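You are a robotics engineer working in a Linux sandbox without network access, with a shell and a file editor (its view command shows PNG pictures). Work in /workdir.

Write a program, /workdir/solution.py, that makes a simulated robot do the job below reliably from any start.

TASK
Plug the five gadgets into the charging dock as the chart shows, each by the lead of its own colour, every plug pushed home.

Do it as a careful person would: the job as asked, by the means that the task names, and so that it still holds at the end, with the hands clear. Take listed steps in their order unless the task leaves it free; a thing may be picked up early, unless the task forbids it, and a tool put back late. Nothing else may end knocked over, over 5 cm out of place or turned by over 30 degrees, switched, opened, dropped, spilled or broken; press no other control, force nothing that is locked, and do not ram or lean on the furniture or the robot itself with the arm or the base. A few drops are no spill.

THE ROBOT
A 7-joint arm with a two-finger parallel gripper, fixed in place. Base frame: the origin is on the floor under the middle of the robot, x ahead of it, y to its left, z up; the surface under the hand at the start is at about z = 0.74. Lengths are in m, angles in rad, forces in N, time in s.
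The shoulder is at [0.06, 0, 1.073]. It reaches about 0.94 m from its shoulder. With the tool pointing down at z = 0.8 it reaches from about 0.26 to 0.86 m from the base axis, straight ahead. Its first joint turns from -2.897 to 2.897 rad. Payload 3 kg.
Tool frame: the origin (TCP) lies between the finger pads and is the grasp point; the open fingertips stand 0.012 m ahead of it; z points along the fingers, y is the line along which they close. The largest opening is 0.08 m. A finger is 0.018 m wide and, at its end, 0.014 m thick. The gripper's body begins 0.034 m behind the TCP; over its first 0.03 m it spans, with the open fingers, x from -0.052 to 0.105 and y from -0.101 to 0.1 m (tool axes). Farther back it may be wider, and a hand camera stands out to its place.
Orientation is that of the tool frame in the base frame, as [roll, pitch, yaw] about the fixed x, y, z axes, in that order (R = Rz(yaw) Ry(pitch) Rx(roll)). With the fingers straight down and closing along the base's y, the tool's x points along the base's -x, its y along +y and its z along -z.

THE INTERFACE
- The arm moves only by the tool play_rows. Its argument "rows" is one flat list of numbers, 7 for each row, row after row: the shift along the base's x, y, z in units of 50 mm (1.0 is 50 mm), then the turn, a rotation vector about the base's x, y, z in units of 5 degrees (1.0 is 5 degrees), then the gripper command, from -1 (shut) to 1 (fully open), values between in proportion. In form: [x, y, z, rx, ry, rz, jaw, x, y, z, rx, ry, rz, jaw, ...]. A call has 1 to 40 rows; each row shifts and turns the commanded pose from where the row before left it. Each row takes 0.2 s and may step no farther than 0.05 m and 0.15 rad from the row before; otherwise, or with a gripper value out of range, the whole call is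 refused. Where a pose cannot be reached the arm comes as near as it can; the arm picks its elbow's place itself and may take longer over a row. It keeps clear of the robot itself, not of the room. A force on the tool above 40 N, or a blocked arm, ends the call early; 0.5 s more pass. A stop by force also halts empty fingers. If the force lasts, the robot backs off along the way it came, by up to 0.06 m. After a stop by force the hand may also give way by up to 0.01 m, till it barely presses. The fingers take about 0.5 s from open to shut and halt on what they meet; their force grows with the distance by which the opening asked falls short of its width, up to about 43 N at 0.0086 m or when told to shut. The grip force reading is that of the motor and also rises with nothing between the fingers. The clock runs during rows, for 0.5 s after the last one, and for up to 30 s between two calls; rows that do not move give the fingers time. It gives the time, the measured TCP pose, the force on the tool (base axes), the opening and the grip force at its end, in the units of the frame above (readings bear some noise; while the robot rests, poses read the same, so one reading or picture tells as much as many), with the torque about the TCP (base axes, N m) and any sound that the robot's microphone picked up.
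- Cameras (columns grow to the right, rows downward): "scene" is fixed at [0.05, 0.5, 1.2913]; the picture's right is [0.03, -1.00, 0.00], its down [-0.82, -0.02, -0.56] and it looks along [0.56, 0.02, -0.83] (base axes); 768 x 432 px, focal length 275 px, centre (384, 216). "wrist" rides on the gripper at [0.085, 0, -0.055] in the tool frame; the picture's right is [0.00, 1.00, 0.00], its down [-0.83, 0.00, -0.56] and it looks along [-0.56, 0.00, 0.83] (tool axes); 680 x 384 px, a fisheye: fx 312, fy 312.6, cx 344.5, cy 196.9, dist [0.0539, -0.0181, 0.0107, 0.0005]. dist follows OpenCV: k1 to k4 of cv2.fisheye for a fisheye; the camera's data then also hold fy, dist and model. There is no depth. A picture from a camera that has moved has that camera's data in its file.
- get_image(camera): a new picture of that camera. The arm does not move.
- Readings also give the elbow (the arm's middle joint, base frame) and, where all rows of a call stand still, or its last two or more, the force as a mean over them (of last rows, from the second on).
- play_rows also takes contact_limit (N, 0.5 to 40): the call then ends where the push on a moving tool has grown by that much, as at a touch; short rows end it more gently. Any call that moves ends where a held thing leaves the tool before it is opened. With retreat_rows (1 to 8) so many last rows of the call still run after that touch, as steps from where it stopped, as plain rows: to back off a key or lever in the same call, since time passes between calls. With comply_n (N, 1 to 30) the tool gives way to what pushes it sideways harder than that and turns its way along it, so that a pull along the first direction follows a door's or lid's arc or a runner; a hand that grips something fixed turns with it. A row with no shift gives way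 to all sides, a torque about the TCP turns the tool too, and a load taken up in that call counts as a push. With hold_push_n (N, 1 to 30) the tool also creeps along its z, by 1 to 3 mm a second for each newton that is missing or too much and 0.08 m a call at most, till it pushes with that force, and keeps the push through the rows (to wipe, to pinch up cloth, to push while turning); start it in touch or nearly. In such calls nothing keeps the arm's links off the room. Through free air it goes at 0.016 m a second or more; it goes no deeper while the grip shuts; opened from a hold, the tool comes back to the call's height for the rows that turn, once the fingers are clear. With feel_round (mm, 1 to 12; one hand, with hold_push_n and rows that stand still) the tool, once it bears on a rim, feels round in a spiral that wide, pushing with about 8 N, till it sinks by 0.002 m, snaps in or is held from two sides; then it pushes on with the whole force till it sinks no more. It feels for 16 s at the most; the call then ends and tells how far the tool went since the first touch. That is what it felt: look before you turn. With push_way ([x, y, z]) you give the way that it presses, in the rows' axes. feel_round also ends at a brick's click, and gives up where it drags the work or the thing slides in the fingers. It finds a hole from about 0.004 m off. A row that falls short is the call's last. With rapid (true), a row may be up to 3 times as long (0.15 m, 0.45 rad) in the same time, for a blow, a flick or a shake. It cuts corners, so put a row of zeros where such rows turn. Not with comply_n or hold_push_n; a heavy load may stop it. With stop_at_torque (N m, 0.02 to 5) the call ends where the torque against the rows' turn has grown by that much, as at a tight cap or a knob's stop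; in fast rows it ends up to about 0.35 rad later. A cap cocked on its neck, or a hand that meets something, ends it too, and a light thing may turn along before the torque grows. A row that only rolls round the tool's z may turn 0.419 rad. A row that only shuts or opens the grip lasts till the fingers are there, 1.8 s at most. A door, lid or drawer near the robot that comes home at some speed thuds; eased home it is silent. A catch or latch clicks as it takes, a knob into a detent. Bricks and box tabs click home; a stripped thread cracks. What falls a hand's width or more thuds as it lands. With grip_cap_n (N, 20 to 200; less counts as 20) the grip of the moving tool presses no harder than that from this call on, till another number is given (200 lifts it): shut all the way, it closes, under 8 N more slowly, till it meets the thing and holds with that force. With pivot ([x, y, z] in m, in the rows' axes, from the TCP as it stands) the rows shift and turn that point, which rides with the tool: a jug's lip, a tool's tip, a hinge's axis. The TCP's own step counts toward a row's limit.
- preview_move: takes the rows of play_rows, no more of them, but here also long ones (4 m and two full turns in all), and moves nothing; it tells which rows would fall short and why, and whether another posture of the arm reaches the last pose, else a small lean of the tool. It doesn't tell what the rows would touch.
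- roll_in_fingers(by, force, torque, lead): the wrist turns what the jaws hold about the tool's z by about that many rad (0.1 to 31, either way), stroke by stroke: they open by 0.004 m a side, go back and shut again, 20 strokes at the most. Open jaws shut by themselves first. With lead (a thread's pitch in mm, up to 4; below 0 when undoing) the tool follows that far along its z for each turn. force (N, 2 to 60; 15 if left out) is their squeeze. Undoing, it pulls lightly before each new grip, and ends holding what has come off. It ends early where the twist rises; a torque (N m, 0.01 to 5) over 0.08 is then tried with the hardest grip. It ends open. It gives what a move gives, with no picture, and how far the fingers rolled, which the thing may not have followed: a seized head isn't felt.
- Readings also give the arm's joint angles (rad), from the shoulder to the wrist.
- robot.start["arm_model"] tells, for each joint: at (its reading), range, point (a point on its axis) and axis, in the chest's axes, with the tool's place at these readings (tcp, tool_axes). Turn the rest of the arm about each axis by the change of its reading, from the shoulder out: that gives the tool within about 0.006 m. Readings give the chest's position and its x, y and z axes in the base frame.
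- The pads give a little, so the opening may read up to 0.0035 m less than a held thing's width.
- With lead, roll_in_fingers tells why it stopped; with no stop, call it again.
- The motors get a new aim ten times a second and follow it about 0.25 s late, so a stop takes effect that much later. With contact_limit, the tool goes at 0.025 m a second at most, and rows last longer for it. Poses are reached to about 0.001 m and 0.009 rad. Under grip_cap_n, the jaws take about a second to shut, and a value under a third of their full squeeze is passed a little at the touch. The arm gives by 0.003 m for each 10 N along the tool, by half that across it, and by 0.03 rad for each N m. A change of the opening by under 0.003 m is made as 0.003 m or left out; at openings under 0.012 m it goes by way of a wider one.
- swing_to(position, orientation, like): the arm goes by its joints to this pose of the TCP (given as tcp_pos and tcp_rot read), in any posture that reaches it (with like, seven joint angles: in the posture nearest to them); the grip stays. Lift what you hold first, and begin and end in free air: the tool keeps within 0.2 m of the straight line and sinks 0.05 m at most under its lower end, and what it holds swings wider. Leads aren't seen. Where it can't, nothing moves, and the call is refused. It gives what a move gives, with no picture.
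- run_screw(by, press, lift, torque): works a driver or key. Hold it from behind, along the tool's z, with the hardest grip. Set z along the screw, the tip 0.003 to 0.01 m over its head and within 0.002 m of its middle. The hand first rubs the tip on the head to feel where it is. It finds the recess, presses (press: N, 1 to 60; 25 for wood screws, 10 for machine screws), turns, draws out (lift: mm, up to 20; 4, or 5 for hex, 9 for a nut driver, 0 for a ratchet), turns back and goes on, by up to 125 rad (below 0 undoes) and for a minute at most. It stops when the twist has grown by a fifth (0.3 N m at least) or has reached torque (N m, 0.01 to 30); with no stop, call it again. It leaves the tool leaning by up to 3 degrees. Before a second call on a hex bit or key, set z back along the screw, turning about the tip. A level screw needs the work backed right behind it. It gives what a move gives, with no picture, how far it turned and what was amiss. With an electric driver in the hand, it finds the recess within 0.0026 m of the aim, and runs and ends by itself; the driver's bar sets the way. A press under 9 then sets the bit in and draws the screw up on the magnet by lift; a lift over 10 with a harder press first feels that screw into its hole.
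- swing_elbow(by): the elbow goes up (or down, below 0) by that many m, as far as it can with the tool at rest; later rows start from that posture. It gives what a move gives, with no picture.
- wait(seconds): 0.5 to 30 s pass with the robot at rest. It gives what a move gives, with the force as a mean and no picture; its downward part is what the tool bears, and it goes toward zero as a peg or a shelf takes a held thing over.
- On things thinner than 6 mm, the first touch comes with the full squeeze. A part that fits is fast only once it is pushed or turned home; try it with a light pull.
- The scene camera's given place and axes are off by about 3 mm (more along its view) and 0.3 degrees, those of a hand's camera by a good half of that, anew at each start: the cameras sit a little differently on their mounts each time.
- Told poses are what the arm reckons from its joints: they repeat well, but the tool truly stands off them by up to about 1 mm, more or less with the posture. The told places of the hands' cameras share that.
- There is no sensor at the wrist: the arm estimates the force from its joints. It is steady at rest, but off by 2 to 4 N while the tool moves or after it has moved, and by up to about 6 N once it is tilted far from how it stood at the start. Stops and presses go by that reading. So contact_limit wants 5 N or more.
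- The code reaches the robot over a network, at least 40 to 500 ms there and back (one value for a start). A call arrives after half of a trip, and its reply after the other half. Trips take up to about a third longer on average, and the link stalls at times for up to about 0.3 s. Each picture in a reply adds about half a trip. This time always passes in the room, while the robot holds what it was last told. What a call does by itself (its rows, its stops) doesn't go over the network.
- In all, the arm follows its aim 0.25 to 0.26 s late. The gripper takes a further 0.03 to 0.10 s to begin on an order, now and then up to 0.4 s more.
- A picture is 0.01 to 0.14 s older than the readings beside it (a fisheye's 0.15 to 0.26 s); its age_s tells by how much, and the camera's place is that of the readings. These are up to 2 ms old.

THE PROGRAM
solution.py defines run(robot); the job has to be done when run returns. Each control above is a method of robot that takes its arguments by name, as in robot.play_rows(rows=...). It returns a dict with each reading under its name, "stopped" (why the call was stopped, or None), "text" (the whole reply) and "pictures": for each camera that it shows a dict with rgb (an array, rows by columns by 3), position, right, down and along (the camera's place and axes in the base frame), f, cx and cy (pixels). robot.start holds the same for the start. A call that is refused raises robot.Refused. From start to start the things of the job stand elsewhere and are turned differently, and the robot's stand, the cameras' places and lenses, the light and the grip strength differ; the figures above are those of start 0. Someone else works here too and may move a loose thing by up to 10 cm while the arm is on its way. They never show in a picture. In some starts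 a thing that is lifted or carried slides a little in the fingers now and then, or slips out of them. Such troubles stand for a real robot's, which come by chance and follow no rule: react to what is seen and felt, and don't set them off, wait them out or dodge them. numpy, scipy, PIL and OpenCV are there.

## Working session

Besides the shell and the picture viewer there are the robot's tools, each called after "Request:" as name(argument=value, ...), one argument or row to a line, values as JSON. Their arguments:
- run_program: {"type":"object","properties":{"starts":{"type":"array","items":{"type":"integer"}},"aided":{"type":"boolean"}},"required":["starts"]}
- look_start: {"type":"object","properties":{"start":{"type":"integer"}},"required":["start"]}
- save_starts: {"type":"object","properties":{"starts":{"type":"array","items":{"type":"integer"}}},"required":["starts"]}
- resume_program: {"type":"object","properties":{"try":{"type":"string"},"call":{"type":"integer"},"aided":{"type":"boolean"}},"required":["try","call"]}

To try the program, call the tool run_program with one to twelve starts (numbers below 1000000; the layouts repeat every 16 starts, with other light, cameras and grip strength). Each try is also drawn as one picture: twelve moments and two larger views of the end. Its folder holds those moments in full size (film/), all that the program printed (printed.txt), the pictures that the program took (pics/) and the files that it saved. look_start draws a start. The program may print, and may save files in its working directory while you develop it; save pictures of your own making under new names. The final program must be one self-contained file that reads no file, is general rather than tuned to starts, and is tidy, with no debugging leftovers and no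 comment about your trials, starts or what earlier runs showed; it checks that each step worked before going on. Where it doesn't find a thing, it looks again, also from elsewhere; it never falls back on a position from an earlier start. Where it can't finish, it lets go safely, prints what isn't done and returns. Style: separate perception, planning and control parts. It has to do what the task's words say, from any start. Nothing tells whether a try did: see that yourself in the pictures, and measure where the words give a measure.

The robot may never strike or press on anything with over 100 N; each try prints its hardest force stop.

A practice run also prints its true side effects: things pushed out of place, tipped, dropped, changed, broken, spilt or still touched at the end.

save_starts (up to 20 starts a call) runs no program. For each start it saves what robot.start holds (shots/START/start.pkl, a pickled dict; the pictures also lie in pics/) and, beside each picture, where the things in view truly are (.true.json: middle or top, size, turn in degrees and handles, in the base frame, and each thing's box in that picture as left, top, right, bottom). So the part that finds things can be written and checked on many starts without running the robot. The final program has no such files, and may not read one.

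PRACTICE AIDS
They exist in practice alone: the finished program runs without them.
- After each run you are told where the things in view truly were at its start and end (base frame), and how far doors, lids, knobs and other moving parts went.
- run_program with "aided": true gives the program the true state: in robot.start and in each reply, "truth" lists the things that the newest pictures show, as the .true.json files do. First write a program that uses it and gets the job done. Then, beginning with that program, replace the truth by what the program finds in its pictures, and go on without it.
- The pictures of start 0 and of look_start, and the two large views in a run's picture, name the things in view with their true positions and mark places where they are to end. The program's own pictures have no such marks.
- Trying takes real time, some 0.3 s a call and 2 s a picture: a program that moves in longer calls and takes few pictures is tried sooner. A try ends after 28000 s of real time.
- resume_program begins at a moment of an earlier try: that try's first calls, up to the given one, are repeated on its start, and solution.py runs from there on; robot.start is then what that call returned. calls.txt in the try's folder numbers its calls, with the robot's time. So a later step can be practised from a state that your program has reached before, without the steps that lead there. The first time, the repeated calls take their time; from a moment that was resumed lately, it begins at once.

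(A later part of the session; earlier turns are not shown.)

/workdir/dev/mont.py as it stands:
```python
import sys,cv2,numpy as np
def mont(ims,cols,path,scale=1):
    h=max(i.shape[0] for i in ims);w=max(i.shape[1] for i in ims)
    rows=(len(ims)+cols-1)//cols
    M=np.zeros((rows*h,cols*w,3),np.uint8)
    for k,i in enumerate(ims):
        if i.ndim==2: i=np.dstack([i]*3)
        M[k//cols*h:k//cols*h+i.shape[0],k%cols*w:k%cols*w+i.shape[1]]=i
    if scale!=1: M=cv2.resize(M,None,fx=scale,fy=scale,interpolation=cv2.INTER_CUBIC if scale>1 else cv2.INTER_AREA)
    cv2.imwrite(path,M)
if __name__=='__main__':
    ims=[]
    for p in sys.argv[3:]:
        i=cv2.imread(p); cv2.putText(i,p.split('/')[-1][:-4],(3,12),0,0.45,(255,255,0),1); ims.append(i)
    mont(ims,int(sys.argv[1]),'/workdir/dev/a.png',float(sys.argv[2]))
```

```bash
cd /workdir; cat src/f_plugs.py src/g_grip.py src/s_arm.py
```

```text
WORST_MISFIT = 0.3


def outline_distance(pixels, corners):
    """How far pixels lie outside the convex outline of these corners; negative inside."""
    hull = corners[cv2.convexHull(corners.astype(np.float32), returnPoints=False)[:, 0]]
    edges = np.roll(hull, -1, 0) - hull
    normals = np.column_stack([edges[:, 1], -edges[:, 0]]) / (np.linalg.norm(edges, axis=1, keepdims=True) + 1e-9)
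    return (pixels @ normals.T - (normals * hull).sum(1)).max(1)


class Patch:
    """The colour around a plug in one view, to be compared with the model of that plug."""

    def __init__(self, view, colour, plug, margin):
        self.view = view
        corners = view.project(np.vstack(plug.parts()))
        scale = view.focal[0] / np.linalg.norm(plug.centre - view.place)
        pad, stride = margin * scale, max(1, int(scale / 1400))
        low = np.maximum(corners.min(0) - pad, 0).astype(int)
        high = np.maximum(np.minimum(corners.max(0) + pad, view.rgb.shape[1::-1]).astype(int), low)
        pixels = np.mgrid[low[0]:high[0]:stride, low[1]:high[1]:stride].reshape(2, -1).T
        self.pixels = pixels[outline_distance(pixels, corners) < pad]
        at = (self.pixels[:, 1], self.pixels[:, 0])
        self.seen = view.cover(colour)[at]
        body = (view.cover(colour) > 0.4).astype(np.uint8)
        under_a_cord = cv2.morphologyEx(body, cv2.MORPH_CLOSE, disc(int(0.003 * scale) * 2 + 1)) > body
        self.weight = np.where(under_a_cord[at], 0.3, 1.0)

    def model(self, plug):
        body, boot, tip = (np.clip(0.5 - outline_distance(self.pixels, self.view.project(part)) / 2.5, 0, 1)
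                           for part in plug.parts())
        tip_in_front = (self.view.place - plug.centre) @ plug.axis > plug.shape.length / 2
        return np.maximum(body, boot) * (1 - tip * tip_in_front)

    def errors(self, plug):
        return (self.model(plug) - self.seen) * self.weight

    def misfit(self, plug):
        """The wrongly coloured area as a share of the plug's outline."""
        area = (self.model(plug) * self.weight).sum()
        return float((self.errors(plug) ** 2).sum() / area) if area > 20 else 9.0


def fit_plug(views, colour, guess, spread, margin=0.005):
    """Fits a plug's pose to its colour in these views.

    spread tells how far it may be from the guess: along its own axes (m) and about them (rad), at the point
    by which it is held."""
    patches = [Patch(view, colour, guess, margin) for view in views]

    def pose(x):
        step = (x - 1) * spread
        axes = guess.axes @ turn(step[3:])
        return replace(guess, centre=guess.hold + guess.axes @ step[:3] + HOLD_BEHIND * axes[:, 0], axes=axes)

    def errors(x):
        plug = pose(x)
        return np.concatenate([0.5 * patch.errors(plug) for patch in patches] + [x - 1])

    plug = pose(least_squares(errors, np.ones(6), diff_step=0.01, max_nfev=15, ftol=1e-3).x)
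    return replace(plug, misfit=float(np.mean([patch.misfit(plug) for patch in patches])))


def lying(shape, place, heading, floor, on_edge=False, pitch=0.0):
    """A plug that lies under place, on something at the height of floor. With a pitch, one of its ends is up."""
    x, centre = level(heading), np.array([place[0], place[1], 0.0])
    plug = Plug(shape, centre, np.column_stack([x, np.cross(UP, x), UP]) @ turn([0, -pitch, 0]), on_edge)
    return replace(plug, centre=centre + (floor - plug.bottom) * UP)


def ways_to_lie(shape):
    return [False] if shape.width == shape.thickness else [False, True]


def table_paint(view, bench, colour, step):
    """Where this colour shows, as if it all lay on the table: a grid of points and a mask."""
    site = bench.site
    if ("table", step) not in view.maps:
        grid = sheet(site.at(-0.01, -0.07, 0.004), site.along, site.back, LEAD_LENGTH + 0.02, 0.2, step)
        view.maps["table", step] = grid, view.project(grid).astype(np.float32), ~view.covered_by(bench.coloured_things())
    grid, pixels, free = view.maps["table", step]
    loose = np.maximum(view.cover(colour), view.thin(colour)) * free
    return grid, (cv2.remap(loose, pixels, None, cv2.INTER_LINEAR) > 0.4).astype(np.uint8)


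def thick_spots(view, bench, colour):
    """Where this colour is thicker than a cord: the middle and the direction of each spot."""
    step = 0.0005
    grid, paint = table_paint(view, bench, colour, step)
    thick = cv2.morphologyEx(cv2.morphologyEx(paint, cv2.MORPH_CLOSE, disc(11)), cv2.MORPH_OPEN, disc(15))
    count, labels, stats, _ = cv2.connectedComponentsWithStats(thick)
    spots = [grid[labels == k] for k in range(1, count) if 70e-6 < stats[k, cv2.CC_STAT_AREA] * step ** 2 < 1500e-6]
    return [(points.mean(0), np.linalg.eigh(np.cov(points.T))[1][:, 2]) for points in spots]


def find_plugs(views, bench, colour, shapes):
    """The loose plugs of this colour and of these shapes: the best fit for each shape that is seen."""
    spots = [(view, *spot) for view in views for spot in thick_spots(view, bench, colour)]
    spots.sort(key=lambda s: np.linalg.norm(s[0].place - s[1]))
    fits = []
    for k, (view, place, direction) in enumerate(spots):
        if all(np.linalg.norm(place - earlier[1]) > 0.012 for earlier in spots[:k]):
            poses = [lying(shape, place, sign * direction, bench.site.table, on_edge)
                     for shape in shapes for sign in (1, -1) for on_edge in ways_to_lie(shape)]
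            fits += [(k, fit_plug([view], colour, pose, (0.004, 0.002, 0.001, 0.05, 0.07, 0.1), 0.007)) for pose in poses]
    choices = [[(-1 - i, None)] + [fit for fit in fits if fit[1].shape == shape] for i, shape in enumerate(shapes)]
    distinct = (choice for choice in itertools.product(*choices) if len({k for k, _ in choice}) == len(shapes))
    best = min(distinct, key=lambda choice: sum(plug.misfit if plug else WORST_MISFIT for _, plug in choice))
    return {plug.shape: plug for _, plug in best if plug}


def refit_lying(views, bench, colour, plug):
    """A plug's pose from closer views. It may lie on edge, or be held up by its cord."""
    table = bench.site.table
    poses = [lying(plug.shape, plug.centre, plug.axis, table, on_edge) for on_edge in ways_to_lie(plug.shape)]
    fit = min((fit_plug(views, colour, pose, (0.004, 0.003, 0.005, 0.1, 0.3, 0.1)) for pose in poses), key=lambda p: p.misfit)
    floor = fit.bottom if len(views) > 1 and fit.bottom > table + 0.002 else table
    pitch = fit.pitch * np.clip(np.degrees(abs(fit.pitch)) / 5 - 1, 0, 1)        # a slight one is only noise
    settled = lying(plug.shape, fit.centre, fit.axis, floor, fit.on_edge, pitch)
    if len(views) == 1:
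        place = views[0].on_plane(views[0].project(fit.centre), settled.centre)
        settled = replace(settled, centre=place)
    return replace(settled, misfit=fit.misfit)


def follow_cord(views, bench, colour, plug):
    """Pieces of the cord that lie on the table, from this plug on, each with its distance along the cord."""
    views = sorted(views, key=lambda view: np.linalg.norm(view.place - plug.centre))
    points, second = (grid[paint > 0] for grid, paint in (table_paint(view, bench, colour, 0.001) for view in views[:2]))
    place, way, distance, pieces = plug.centre - 0.016 * plug.axis, -level(plug.axis), 0.016, []
    while distance < 0.22:
        offsets = (points - place) * (1, 1, 0)
        lengths = np.linalg.norm(offsets, axis=1)
        ahead = offsets[(lengths > 0.005) & (lengths < 0.014) & (offsets @ way > 0.7 * lengths)]
        if len(ahead) < 4:
            break
        step = ahead.mean(0)
        place, way, distance = place + step, unit(step), distance + np.linalg.norm(step)
        if np.linalg.norm((second - place)[:, :2], axis=1).min(initial=1.0) < 0.005:
            pieces.append((lying(CORD, place - HOLD_BEHIND * way, -way, bench.site.table), distance))
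    return pieces


def clutter(views, bench):
    """Points on the leads that lie about, each from the view that is nearest to it."""
    points = []
    for view, colour in itertools.product(views, COLOURS):
        grid, paint = table_paint(view, bench, colour, 0.001)
        thick = cv2.morphologyEx(paint, cv2.MORPH_OPEN, disc(7))
        found = (grid + 0.005 * thick[..., None] * UP)[::2, ::2][paint[::2, ::2] > 0]
        for middle, direction in thick_spots(view, bench, colour):      # a plug's metal tip has no colour
            found = np.vstack([found, sheet(middle + 0.003 * UP, direction, np.cross(UP, direction), 0.027, 0.003, 0.003).reshape(-1, 3)])
        distances = [np.linalg.norm(found - other.place, axis=1) for other in views]
        points.append(found[np.argmin(distances, 0) == views.index(view)])
    return np.vstack(points)


def crossings_over(views, bench, colour, plug):
    """How often the lead of this plug passes under other leads."""
    view = min(views, key=lambda v: np.linalg.norm(v.place - plug.centre))
    grid, own = table_paint(view, bench, colour, 0.001)
    others = np.max([table_paint(view, bench, other, 0.001)[1] for other in COLOURS if other != colour], 0)
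    heaps = cv2.connectedComponents(own | cv2.dilate(others, disc(7)))[1]
    under_plug = heaps[np.linalg.norm(grid - plug.centre, axis=2) < 0.008].max()
    areas = cv2.connectedComponentsWithStats(own * (heaps == under_plug))[2][1:, cv2.CC_STAT_AREA]
    return int((areas > 40).sum()) - 1


def slid(grip, across=0.0, along=0.0, angle=0.0):
    """A held plug after it has slid and turned between the pads."""
    axes = turn([0, angle, 0]) @ grip.axes
    hold = grip.hold + along * grip.axis + across * np.cross([0, 1.0, 0], grip.axis)
    return replace(grip, centre=hold + HOLD_BEHIND * axes[:, 0], axes=axes)


def pivoted(grip, degrees):
    """A held plug after its tip has been pushed round by this angle. It turns about its rear end."""
    angle = np.radians(degrees)
    return slid(grip, across=0.0035 * np.sin(angle), along=-0.0035 * (1 - np.cos(angle)), angle=angle)


def swung(grip, degrees):
    """A held plug with its tip in the same place, but at a greater angle in the fingers."""
    turned = slid(grip, angle=np.radians(degrees))
    return replace(turned, centre=turned.centre + grip.tip - turned.tip)


def edge_in(profile, k):
    """Where a profile steps from one level to another near its k-th value, to a fraction of a value."""
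    for _ in range(2):
        k = int(np.clip(round(k), 20, len(profile) - 21))
        before, after = profile[k - 20:k - 10].mean(), profile[k + 10:k + 20].mean()
        k = k - 10.5 + np.clip((profile[k - 10:k + 10] - after) / (before - after), 0, 1).sum()
    return k


def facing(plug, eye):
    """The normal of the held plug's side that is turned to the camera."""
    return plug.axes[:, 2] * np.sign((eye - plug.centre) @ plug.axes[:, 2])


class Shoulder:
    """The line of sight past the end of a held plug's body, where its colour gives way to the metal."""

    def __init__(self, view, pose, colour, grip, reach):
        plug, self.ray = grip.carried(*pose), None
        steps = np.arange(-reach - 0.003, reach + 0.003, 0.0001)
        line = plug.centre + (plug.shape.length / 2 + steps[:, None]) * plug.axis + plug.height / 2 * facing(plug, view.place)
        strip = line[:, None] + np.linspace(-0.001, 0.001, 7)[:, None] * plug.axes[:, 1]
        shades, tint = view.sample((view.rgb / view.lens.white).astype(np.float32), strip).mean(1), np.array(COLOURS[colour]) - 1 / 3
        paint, coloured = shades @ tint, view.sample(view.colour(colour), strip).mean(1)
        saturation = np.clip(paint / (shades.sum(1) + 0.05) / (tint @ tint), 0, 1)
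        on_the_body = np.convolve(coloured > 0.5, np.ones(120))[:len(steps)] > 15
        drop = (on_the_body * np.convolve(coloured + saturation, np.r_[-np.ones(30), np.ones(30)] / 60, "same"))[30:-30]
        if drop.max() < 0.3:
            return
        self.eye = (view.place - pose[0]) @ pose[1]
        self.ray = unit(line[0] + edge_in(paint, 30 + drop.argmax()) * 0.0001 * plug.axis - view.place) @ pose[1]

    def miss(self, grip):
        """How far the body of this plug ends beyond that line."""
        radius = 0.0012
        corner = grip.centre + (grip.shape.length / 2 - radius) * grip.axis + (grip.height / 2 - radius) * facing(grip, self.eye)
        return (corner - self.eye) @ unit(grip.axis - (grip.axis @ self.ray) * self.ray) + radius


class TipEnd:
    """The line of sight past the end of a held plug's metal, seen against the table. How much of the metal shows tells the angle."""

    def __init__(self, view, pose, grip):
        plug, shape, self.ray = grip.carried(*pose), grip.shape, None
        width, height = (shape.tip_thickness, shape.tip_width) if plug.on_edge else (shape.tip_width, shape.tip_thickness)
        line = plug.tip + np.arange(-0.003, 0.003, 0.0001)[:, None] * plug.axis + height / 2 * facing(plug, view.place)
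        strip = line[:, None] + np.linspace(-0.35, 0.35, 15)[:, None] * width * plug.axes[:, 1]
        shades = view.sample((view.rgb / view.lens.white).astype(np.float32), strip).mean(1)
        metal, table = shades[:15].mean(0), shades[-15:].mean(0)
        if np.linalg.norm(metal - table) > 0.08:
            contrasts = (metal - table, table - (table @ unit(metal)) * unit(metal))
            end = np.mean([edge_in(shades @ contrast, 30) for contrast in contrasts])
            self.eye, self.ray = (view.place - pose[0]) @ pose[1], unit(line[0] + end * 0.0001 * plug.axis - view.place) @ pose[1]

    def miss(self, grip):
        """How far the metal of this plug ends beyond that line."""
        if self.ray is None:
            return 0.0
        return ((grip.parts()[2] - self.eye) @ unit(grip.axis - (grip.axis @ self.ray) * self.ray)).max()


def centred(view, pose, colour, grip):
    """The grip, with its place across the fingers as the camera sees it against the table."""
    plug, reach = grip.carried(*pose), grip.shape.diagonal / 2 + 0.0015
    offsets = np.linspace(-reach, reach, 81)
    line = plug.centre + (plug.shape.length / 2 - np.array([[0.003], [0.004], [0.005]])) * plug.axis
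    cover = view.sample(view.cover(colour), line[:, None] + offsets[:, None] * pose[1][:, 1]).mean(0) + 1e-6
    centre = grip.centre.copy()
    centre[1] = np.clip(centre[1] + cover @ offsets / cover.sum(), -0.0015, 0.0015)
    return replace(grip, centre=centre)


def fit_grip(grip, spread, errors):
    """The way that the plug sits between the pads, within spread (across, along, angle), by these weighted errors."""
    x = least_squares(lambda x: np.r_[x, errors(slid(grip, *(x * spread)))], np.zeros(3)).x
    return slid(grip, *(x * spread))


def locate_hole(grip, spread, shoulder, touches, socket, sighting):
    """The grip and the hole's place together: from the plug's shoulder, touches beside the hole and a sighting of it."""
    play = np.array([0.0007] * 3 if socket.shape == WIDE else [0.0012, 0.0012, 0.0007])      # a gadget stands loosely

    def model(x):
        return slid(grip, *(x[:3] * spread)), socket.place + play * x[3:]

    def errors(x):
        held, hole = model(x)
        seen = (sighting[0].project(hole) - sighting[1]) / 0.5 if sighting else []
        return np.r_[x, shoulder.miss(held) / 0.00015, [(held.carried(*pose).bottom - hole[2]) / 0.0002 for pose in touches], seen]

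    return model(least_squares(errors, np.zeros(6)).x)


def seat_of(views, site, colour, socket):
    """How a plug sits, seen from the front: it is "gone", "proud" with its metal showing, or "home"."""
    heights = np.arange(0.0015, socket.shape.length - 0.002, 0.001)
    front = socket.place + heights[:, None] * UP - socket.shape.tip_thickness / 2 * site.back
    strip = front[:, None] + np.array([[-0.001], [0.0], [0.001]]) * site.along
    paint = np.array([view.sample(view.colour(colour), strip).mean(1) for view in views])
    note("seat", colour, socket.shape == WIDE, ["".join(str(int(p * 9.9)) for p in row) for row in paint])
    if paint[:, heights > 0.011].mean(1).max() < 0.5:
        return "gone"
    return "proud" if paint[:, heights < 0.006].max(0).min() < 0.4 else "home"


# ======================================================================================================
# Control
# ======================================================================================================

class Setback(Exception):
    """A step did not work; the job looks again and starts that plug anew."""


class OutOfReach(Setback):
    """The loose end of a lead lies where the hand cannot take it."""


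class Missed(Setback):
    """A socket is not where it was seen."""


class Arm:
    """Moves the tool to poses. Rows count from the commanded pose, so that is kept beside the measured one."""

    def __init__(self, robot):
        self.robot, self.kinematics = robot, Kinematics(robot.start)
        self.lens, self.jaw, self.reading_error, self.snaps = Lens(), 1.0, np.zeros(3), 0
        self._read(robot.start)
        self.aim = self.pose
        camera = View(robot.start["pictures"]["wrist"])
        self.camera = ((camera.told_place - self.position) @ self.axes, camera.told_axes @ self.axes)

    def _read(self, reply):
        self.position = np.array(reply["tcp_pos"], float) - self.reading_error
        self.axes = Rotation.from_euler("xyz", reply["tcp_rot"]).as_matrix()
        self.force = np.array(reply["wrist_force"], float)
        self.opening = float(reply["gripper_width"])
        self.squeeze = float(reply["grasp_force"])
        self.joints = np.array(reply["joint angles"], float)
        self.text = reply.get("text") or ""
        self.stopped = reply.get("stopped")
        self.snaps += "snap" in self.text

    @property
    def pose(self):
        return self.position, self.axes

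    @property
    def held_width(self):
        """The width of what is held, allowing for the give of the pads."""
        return self.opening + 2.55e-5 * self.squeeze

    def follow(self, poses, **options):
        """Goes through these poses, a row for each. False if that was cut short."""
        for first in range(0, len(poses), 40):
            rows = []
            for position, axes in poses[first:first + 40]:
                rows += [*(position - self.aim[0]) / 0.05, *np.degrees(turn_between(self.aim[1], axes)) / 5, self.jaw]
                self.aim = (position, axes)
            self._read(self.robot.play_rows(rows=[float(v) for v in rows], **options))
            if self.stopped or "out of reach" in self.text:
                self.aim = self.pose
                return False
        return True

    def move(self, *poses, step=0.03, **options):
        """Goes to these poses one after the other, on straight ways."""
        path = [self.aim]
        for pose in poses:
            if np.linalg.norm(pose[0] - path[-1][0]) + np.linalg.norm(turn_between(path[-1][1], pose[1])) > 1e-6:
                path += self.kinematics.line(path[-1], pose, step)
        return self.follow(path[1:], **options)

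    def shift(self, by, **options):
        return self.move((self.aim[0] + by, self.aim[1]), **options)

    def rest(self, rows=2, **options):
        return self.follow([self.aim] * rows, **options)

    def set_jaws(self, opening):
        self.jaw = float(np.clip(opening / 0.04 - 1, -1, 1))

    def jaws(self, opening):
        self.set_jaws(opening)
        self.rest(3)

    def straighten(self):
        """Brings a posture that has wandered back to the plain one. The hand has to be in free air."""
        plain = self.kinematics.solve(*self.aim)
        if plain is None or np.abs(plain - self.joints).max() < 0.3:
            return
        orientation = Rotation.from_matrix(self.aim[1]).as_euler("xyz")
        try:
            self._read(self.robot.swing_to(position=self.aim[0].tolist(), orientation=orientation.tolist(), like=plain.tolist()))
        except self.robot.Refused:
            return
        self.aim = self.pose

    def look(self):
        """Takes a picture at rest. The camera's told pose is steadier than the tool's, so it corrects that."""
        self.rest(1)
        view = View(self.robot.get_image(camera="wrist")["pictures"]["wrist"], self.lens)
        self.axes = view.told_axes.T @ self.camera[1]
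        position = view.told_place - self.axes @ self.camera[0]
        self.reading_error, self.position = self.reading_error + self.position - position, position
        return view
```

```bash
cd /workdir/dev; cat d1.py build.py; ./sl 046 330 365
```

```text
import pickle,base64,traceback
np.set_printoptions(precision=1,suppress=True,linewidth=200)
DEV={'calls':0,'job':None,'truth':None,'log':open('log.txt','w'),'pic':0}
def _f(a):
    j=DEV['job']
    if isinstance(a,Plug):
        k=('W' if a.shape==WIDE else 'r' if a.shape==SMALL_ROUND else 'c' if a.shape==CORD else 's')+('E' if a.on_edge else '')
        if np.linalg.norm(a.centre)<0.1: return '%s a=%.1f yaw=%.1f hold%s tip%s m%.2f'%(k,hold_angle(a),np.degrees(a.axis[1]),a.hold*1000,a.tip*1000,a.misfit)
        s=j.bench.site; return '%s %s hd%.0f p%.0f m%.2f'%(k,s.local(a.centre)*1000,np.degrees(np.arctan2(a.axis@s.along,-a.axis@s.back)),np.degrees(a.axis[2]),a.misfit)
    if isinstance(a,np.ndarray): return str(a*1000 if np.abs(a).max()<0.2 else a)
    if isinstance(a,(float,np.floating)): return '%.1fmm'%(a*1000) if abs(a)<0.05 else '%.2f'%a
    return str(a)
def note(*a):
    DEV['log'].write('[%d t%.0f p%d] '%(DEV['calls'],DEV.get('t',0),DEV['pic'])+' '.join(_f(x) for x in a)+'\n'); DEV['log'].flush()
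    if a[0] in ('JAM',): DEV['job'].robot.get_image(camera='wrist')
    pass
class Spy:
    def __init__(s,r): s.r=r; s.start=r.start; s.Refused=r.Refused
    def __getattr__(s,n):
        def f(**k):
            o=getattr(s.r,n)(**k); DEV['calls']+=1; DEV['t']=o.get('time',DEV.get('t',0)); DEV['pic']+=n=='get_image'
            if n=='get_image' and o.get('truth') and DEV.get('h') and DEV['h'].grip is not None:
                h=DEV['h']; nm=('wide ' if h.grip.shape==WIDE else 'small ')+h.colour+' plug'
                for t in o['truth']:
                    if t['name']==nm: note('   truth hold~',(np.array(t['centre'])-h.arm.position)@h.arm.axes,'site',h.bench.site.local(np.array(t['centre']))*1000,'tilt',t['tilt'],'yaw',t['yaw'],'lean',tool_lean(h.arm.axes),'foot',t['foot_top_z'])
            if o.get('stopped') and not (k.get('contact_limit',99)<8): note('STOP',o['stopped'][:100],o['wrist_force'])
            if 'out of reach' in (o.get('text') or ''): note('SHORT',[l for l in o['text'].split('\n') if 'reach' in l],o['joint angles'])
            if 'thud' in (o.get('text') or ''): note('THUD')
            return o
        return f
_hi=Handling.__init__
def _h(s,*a): _hi(s,*a); DEV['h']=s
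Handling.__init__=_h
_g=Handling.give_up
def _gu(s):
    r=s.arm.robot; r.get_image(camera='wrist'); r.get_image(camera='scene'); _g(s)
Handling.give_up=_gu
def save(job):
    pickle.dump((job.bench.site.origin,job.bench.site.yaw,job.arm.lens.mount,job.arm.lens.white),open('cal.pkl','wb'))
    pickle.dump(dict(calls=DEV['calls'],origin=job.bench.site.origin,yaw=job.bench.site.yaw,mount=job.arm.lens.mount,white=job.arm.lens.white,chart=job.chart,camera=job.arm.camera,
      sockets={c:(s.place,s.shape==SMALL_ROUND) for c,s in job.bench.sockets.items()},seated=[(s.place,s.shape==WIDE,s.shape==SMALL_ROUND) for s in job.bench.seated],model=job.arm.kinematics.__dict__),open('state%d.pkl'%DEV['calls'],'wb'))
def load(robot):
    st=pickle.loads(base64.b64decode(STATE)); DEV['calls']=st['calls']
    Kinematics.__init__=lambda s,start: s.__dict__.update(st['model'])
    robot.start=robot.wait(seconds=0.5); robot.start['pictures']=robot.get_image(camera='wrist')['pictures']; job=DEV['job']=Job(robot)
    job.arm.camera=st.get('camera',job.arm.camera)
    job.arm.lens=Lens(st['mount'],st['white']); job.chart=st['chart']; job.arm.set_jaws(job.arm.opening)
    job.bench=Bench(Site(st['origin'],st['yaw']),{c:Socket(p,SMALL_ROUND if r else SMALL_FLAT) for c,(p,r) in st['sockets'].items()},
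        [Socket(p,WIDE if w else SMALL_ROUND if r else SMALL_FLAT) for p,w,r in st['seated']])
    job.survey=lambda:None
    return job
_pn=Job.plug_in_next
def _p(job):
    save(job); DEV['n']=DEV.get('n',0)+1
    if DEV['n']>NPLUGS: raise Setback('dev limit')
    _pn(job)
Job.plug_in_next=_p
def run(robot):
    robot=Spy(robot)
    job=DEV['job']=load(robot) if STATE else Job(robot)
    try: job.do()
    except Exception:
        note(traceback.format_exc()); print('CRASH',traceback.format_exc()[-300:])
    if job.bench: save(job); print('seated',len(job.bench.seated),'attempts',DEV.get('n'))
"""build.py            -> clean solution;  build.py N [state.pkl] -> with dev harness"""
import glob,sys,base64,re
src=''.join(open(f).read() for f in sorted(glob.glob('/workdir/src/[a-y]_*.py')))
if len(sys.argv)>1:
    extra=open('/workdir/dev/d1.py').read()+'NPLUGS=%s\n'%sys.argv[1]
    extra+='STATE=%r\n'%(base64.b64encode(open(glob.glob(sys.argv[2])[0],'rb').read()) if len(sys.argv)>2 else None)
    src=src.rstrip()+'\n\n\n'+extra
else:
    src=re.sub(r'(?m)^ *note\(.*\n','',src).rstrip()+'\n'
compile(src,'solution.py','exec')
open('/workdir/solution.py','w').write(src)
[331 p29] after
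[338 p31] next yellow s [-55.9 -111.9 4. ] hd-42 p-0 m0.10
[345 p33] over s [-56.4 -112.1 7.7] hd-38 p-19 m0.05 11.98 21.5mm
[348 p33] down -0.5mm 11.97 21.5mm
[349 p33] shut s a=58.4 yaw=0.1 hold[-10.1 -0. 10.1] tip[13.5 0. 24.7] 11.97 11.4mm 39.20
[352 p33] pressed 1.6mm [-4.2 -4.1 23. ] 11.8mm
[355 p33] shut s a=43.9 yaw=0.1 hold[-7. -0. 10.8] tip[12.2 0. 30.8] 46.12 11.5mm 39.00
[357 p34] truth hold~ [-13.5 -0.6 4. ] site [-49.7 -154.7 4.1] tilt 90 yaw 82.00 lean 46.12
[357 p34] along -15.3mm s a=43.9 yaw=0.1 hold[-18. -1.1 -0.6] tip[1.2 -1. 19.4]
[360 p34] SETBACK the fingers missed the plug
[361 p35] truth hold~ [-23. 12.1 -9.5] site [-43.3 -121.5 5.1] tilt 85 yaw 28.00 lean 45.89
[362 p36] truth hold~ [-23. 12.1 -9.5] site [-43.3 -121.5 5.1] tilt 85 yaw 28.00 lean 45.89
```

```bash
cd /workdir/dev; cat last.py; python3 last.py 046 2 30 31 33 34 35 36
```

```text
"""last.py RUN COLS p1 p2 ...  (p = running number of get_image in the log, negative from the end)"""
import cv2,glob,numpy as np,sys
from mont import mont
run,cols,idx=sys.argv[1],int(sys.argv[2]),[int(v) for v in sys.argv[3:]]
d=glob.glob(f'/workdir/runs/{run}*')[0]
f=sorted(glob.glob(d+'/pics/*.png'),key=lambda p:int(p.split('/')[-1].split('_')[0]))
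f=[p for p in f if int(p.split('/')[-1].split('_')[0])>0]
ims=[]
for k in idx:
    p=f[k] if k<0 else f[k-1]
    i=cv2.imread(p)
    if 'scene' in p: i=cv2.resize(i[90:320,200:608],(680,384),interpolation=cv2.INTER_CUBIC)
    i=np.clip(i*min(2.5,110/i.mean()),0,255).astype(np.uint8); cv2.putText(i,'p%d'%k,(5,20),0,0.6,(0,255,255),1); ims.append(i)
mont(ims,cols,'/workdir/dev/a.png')
```

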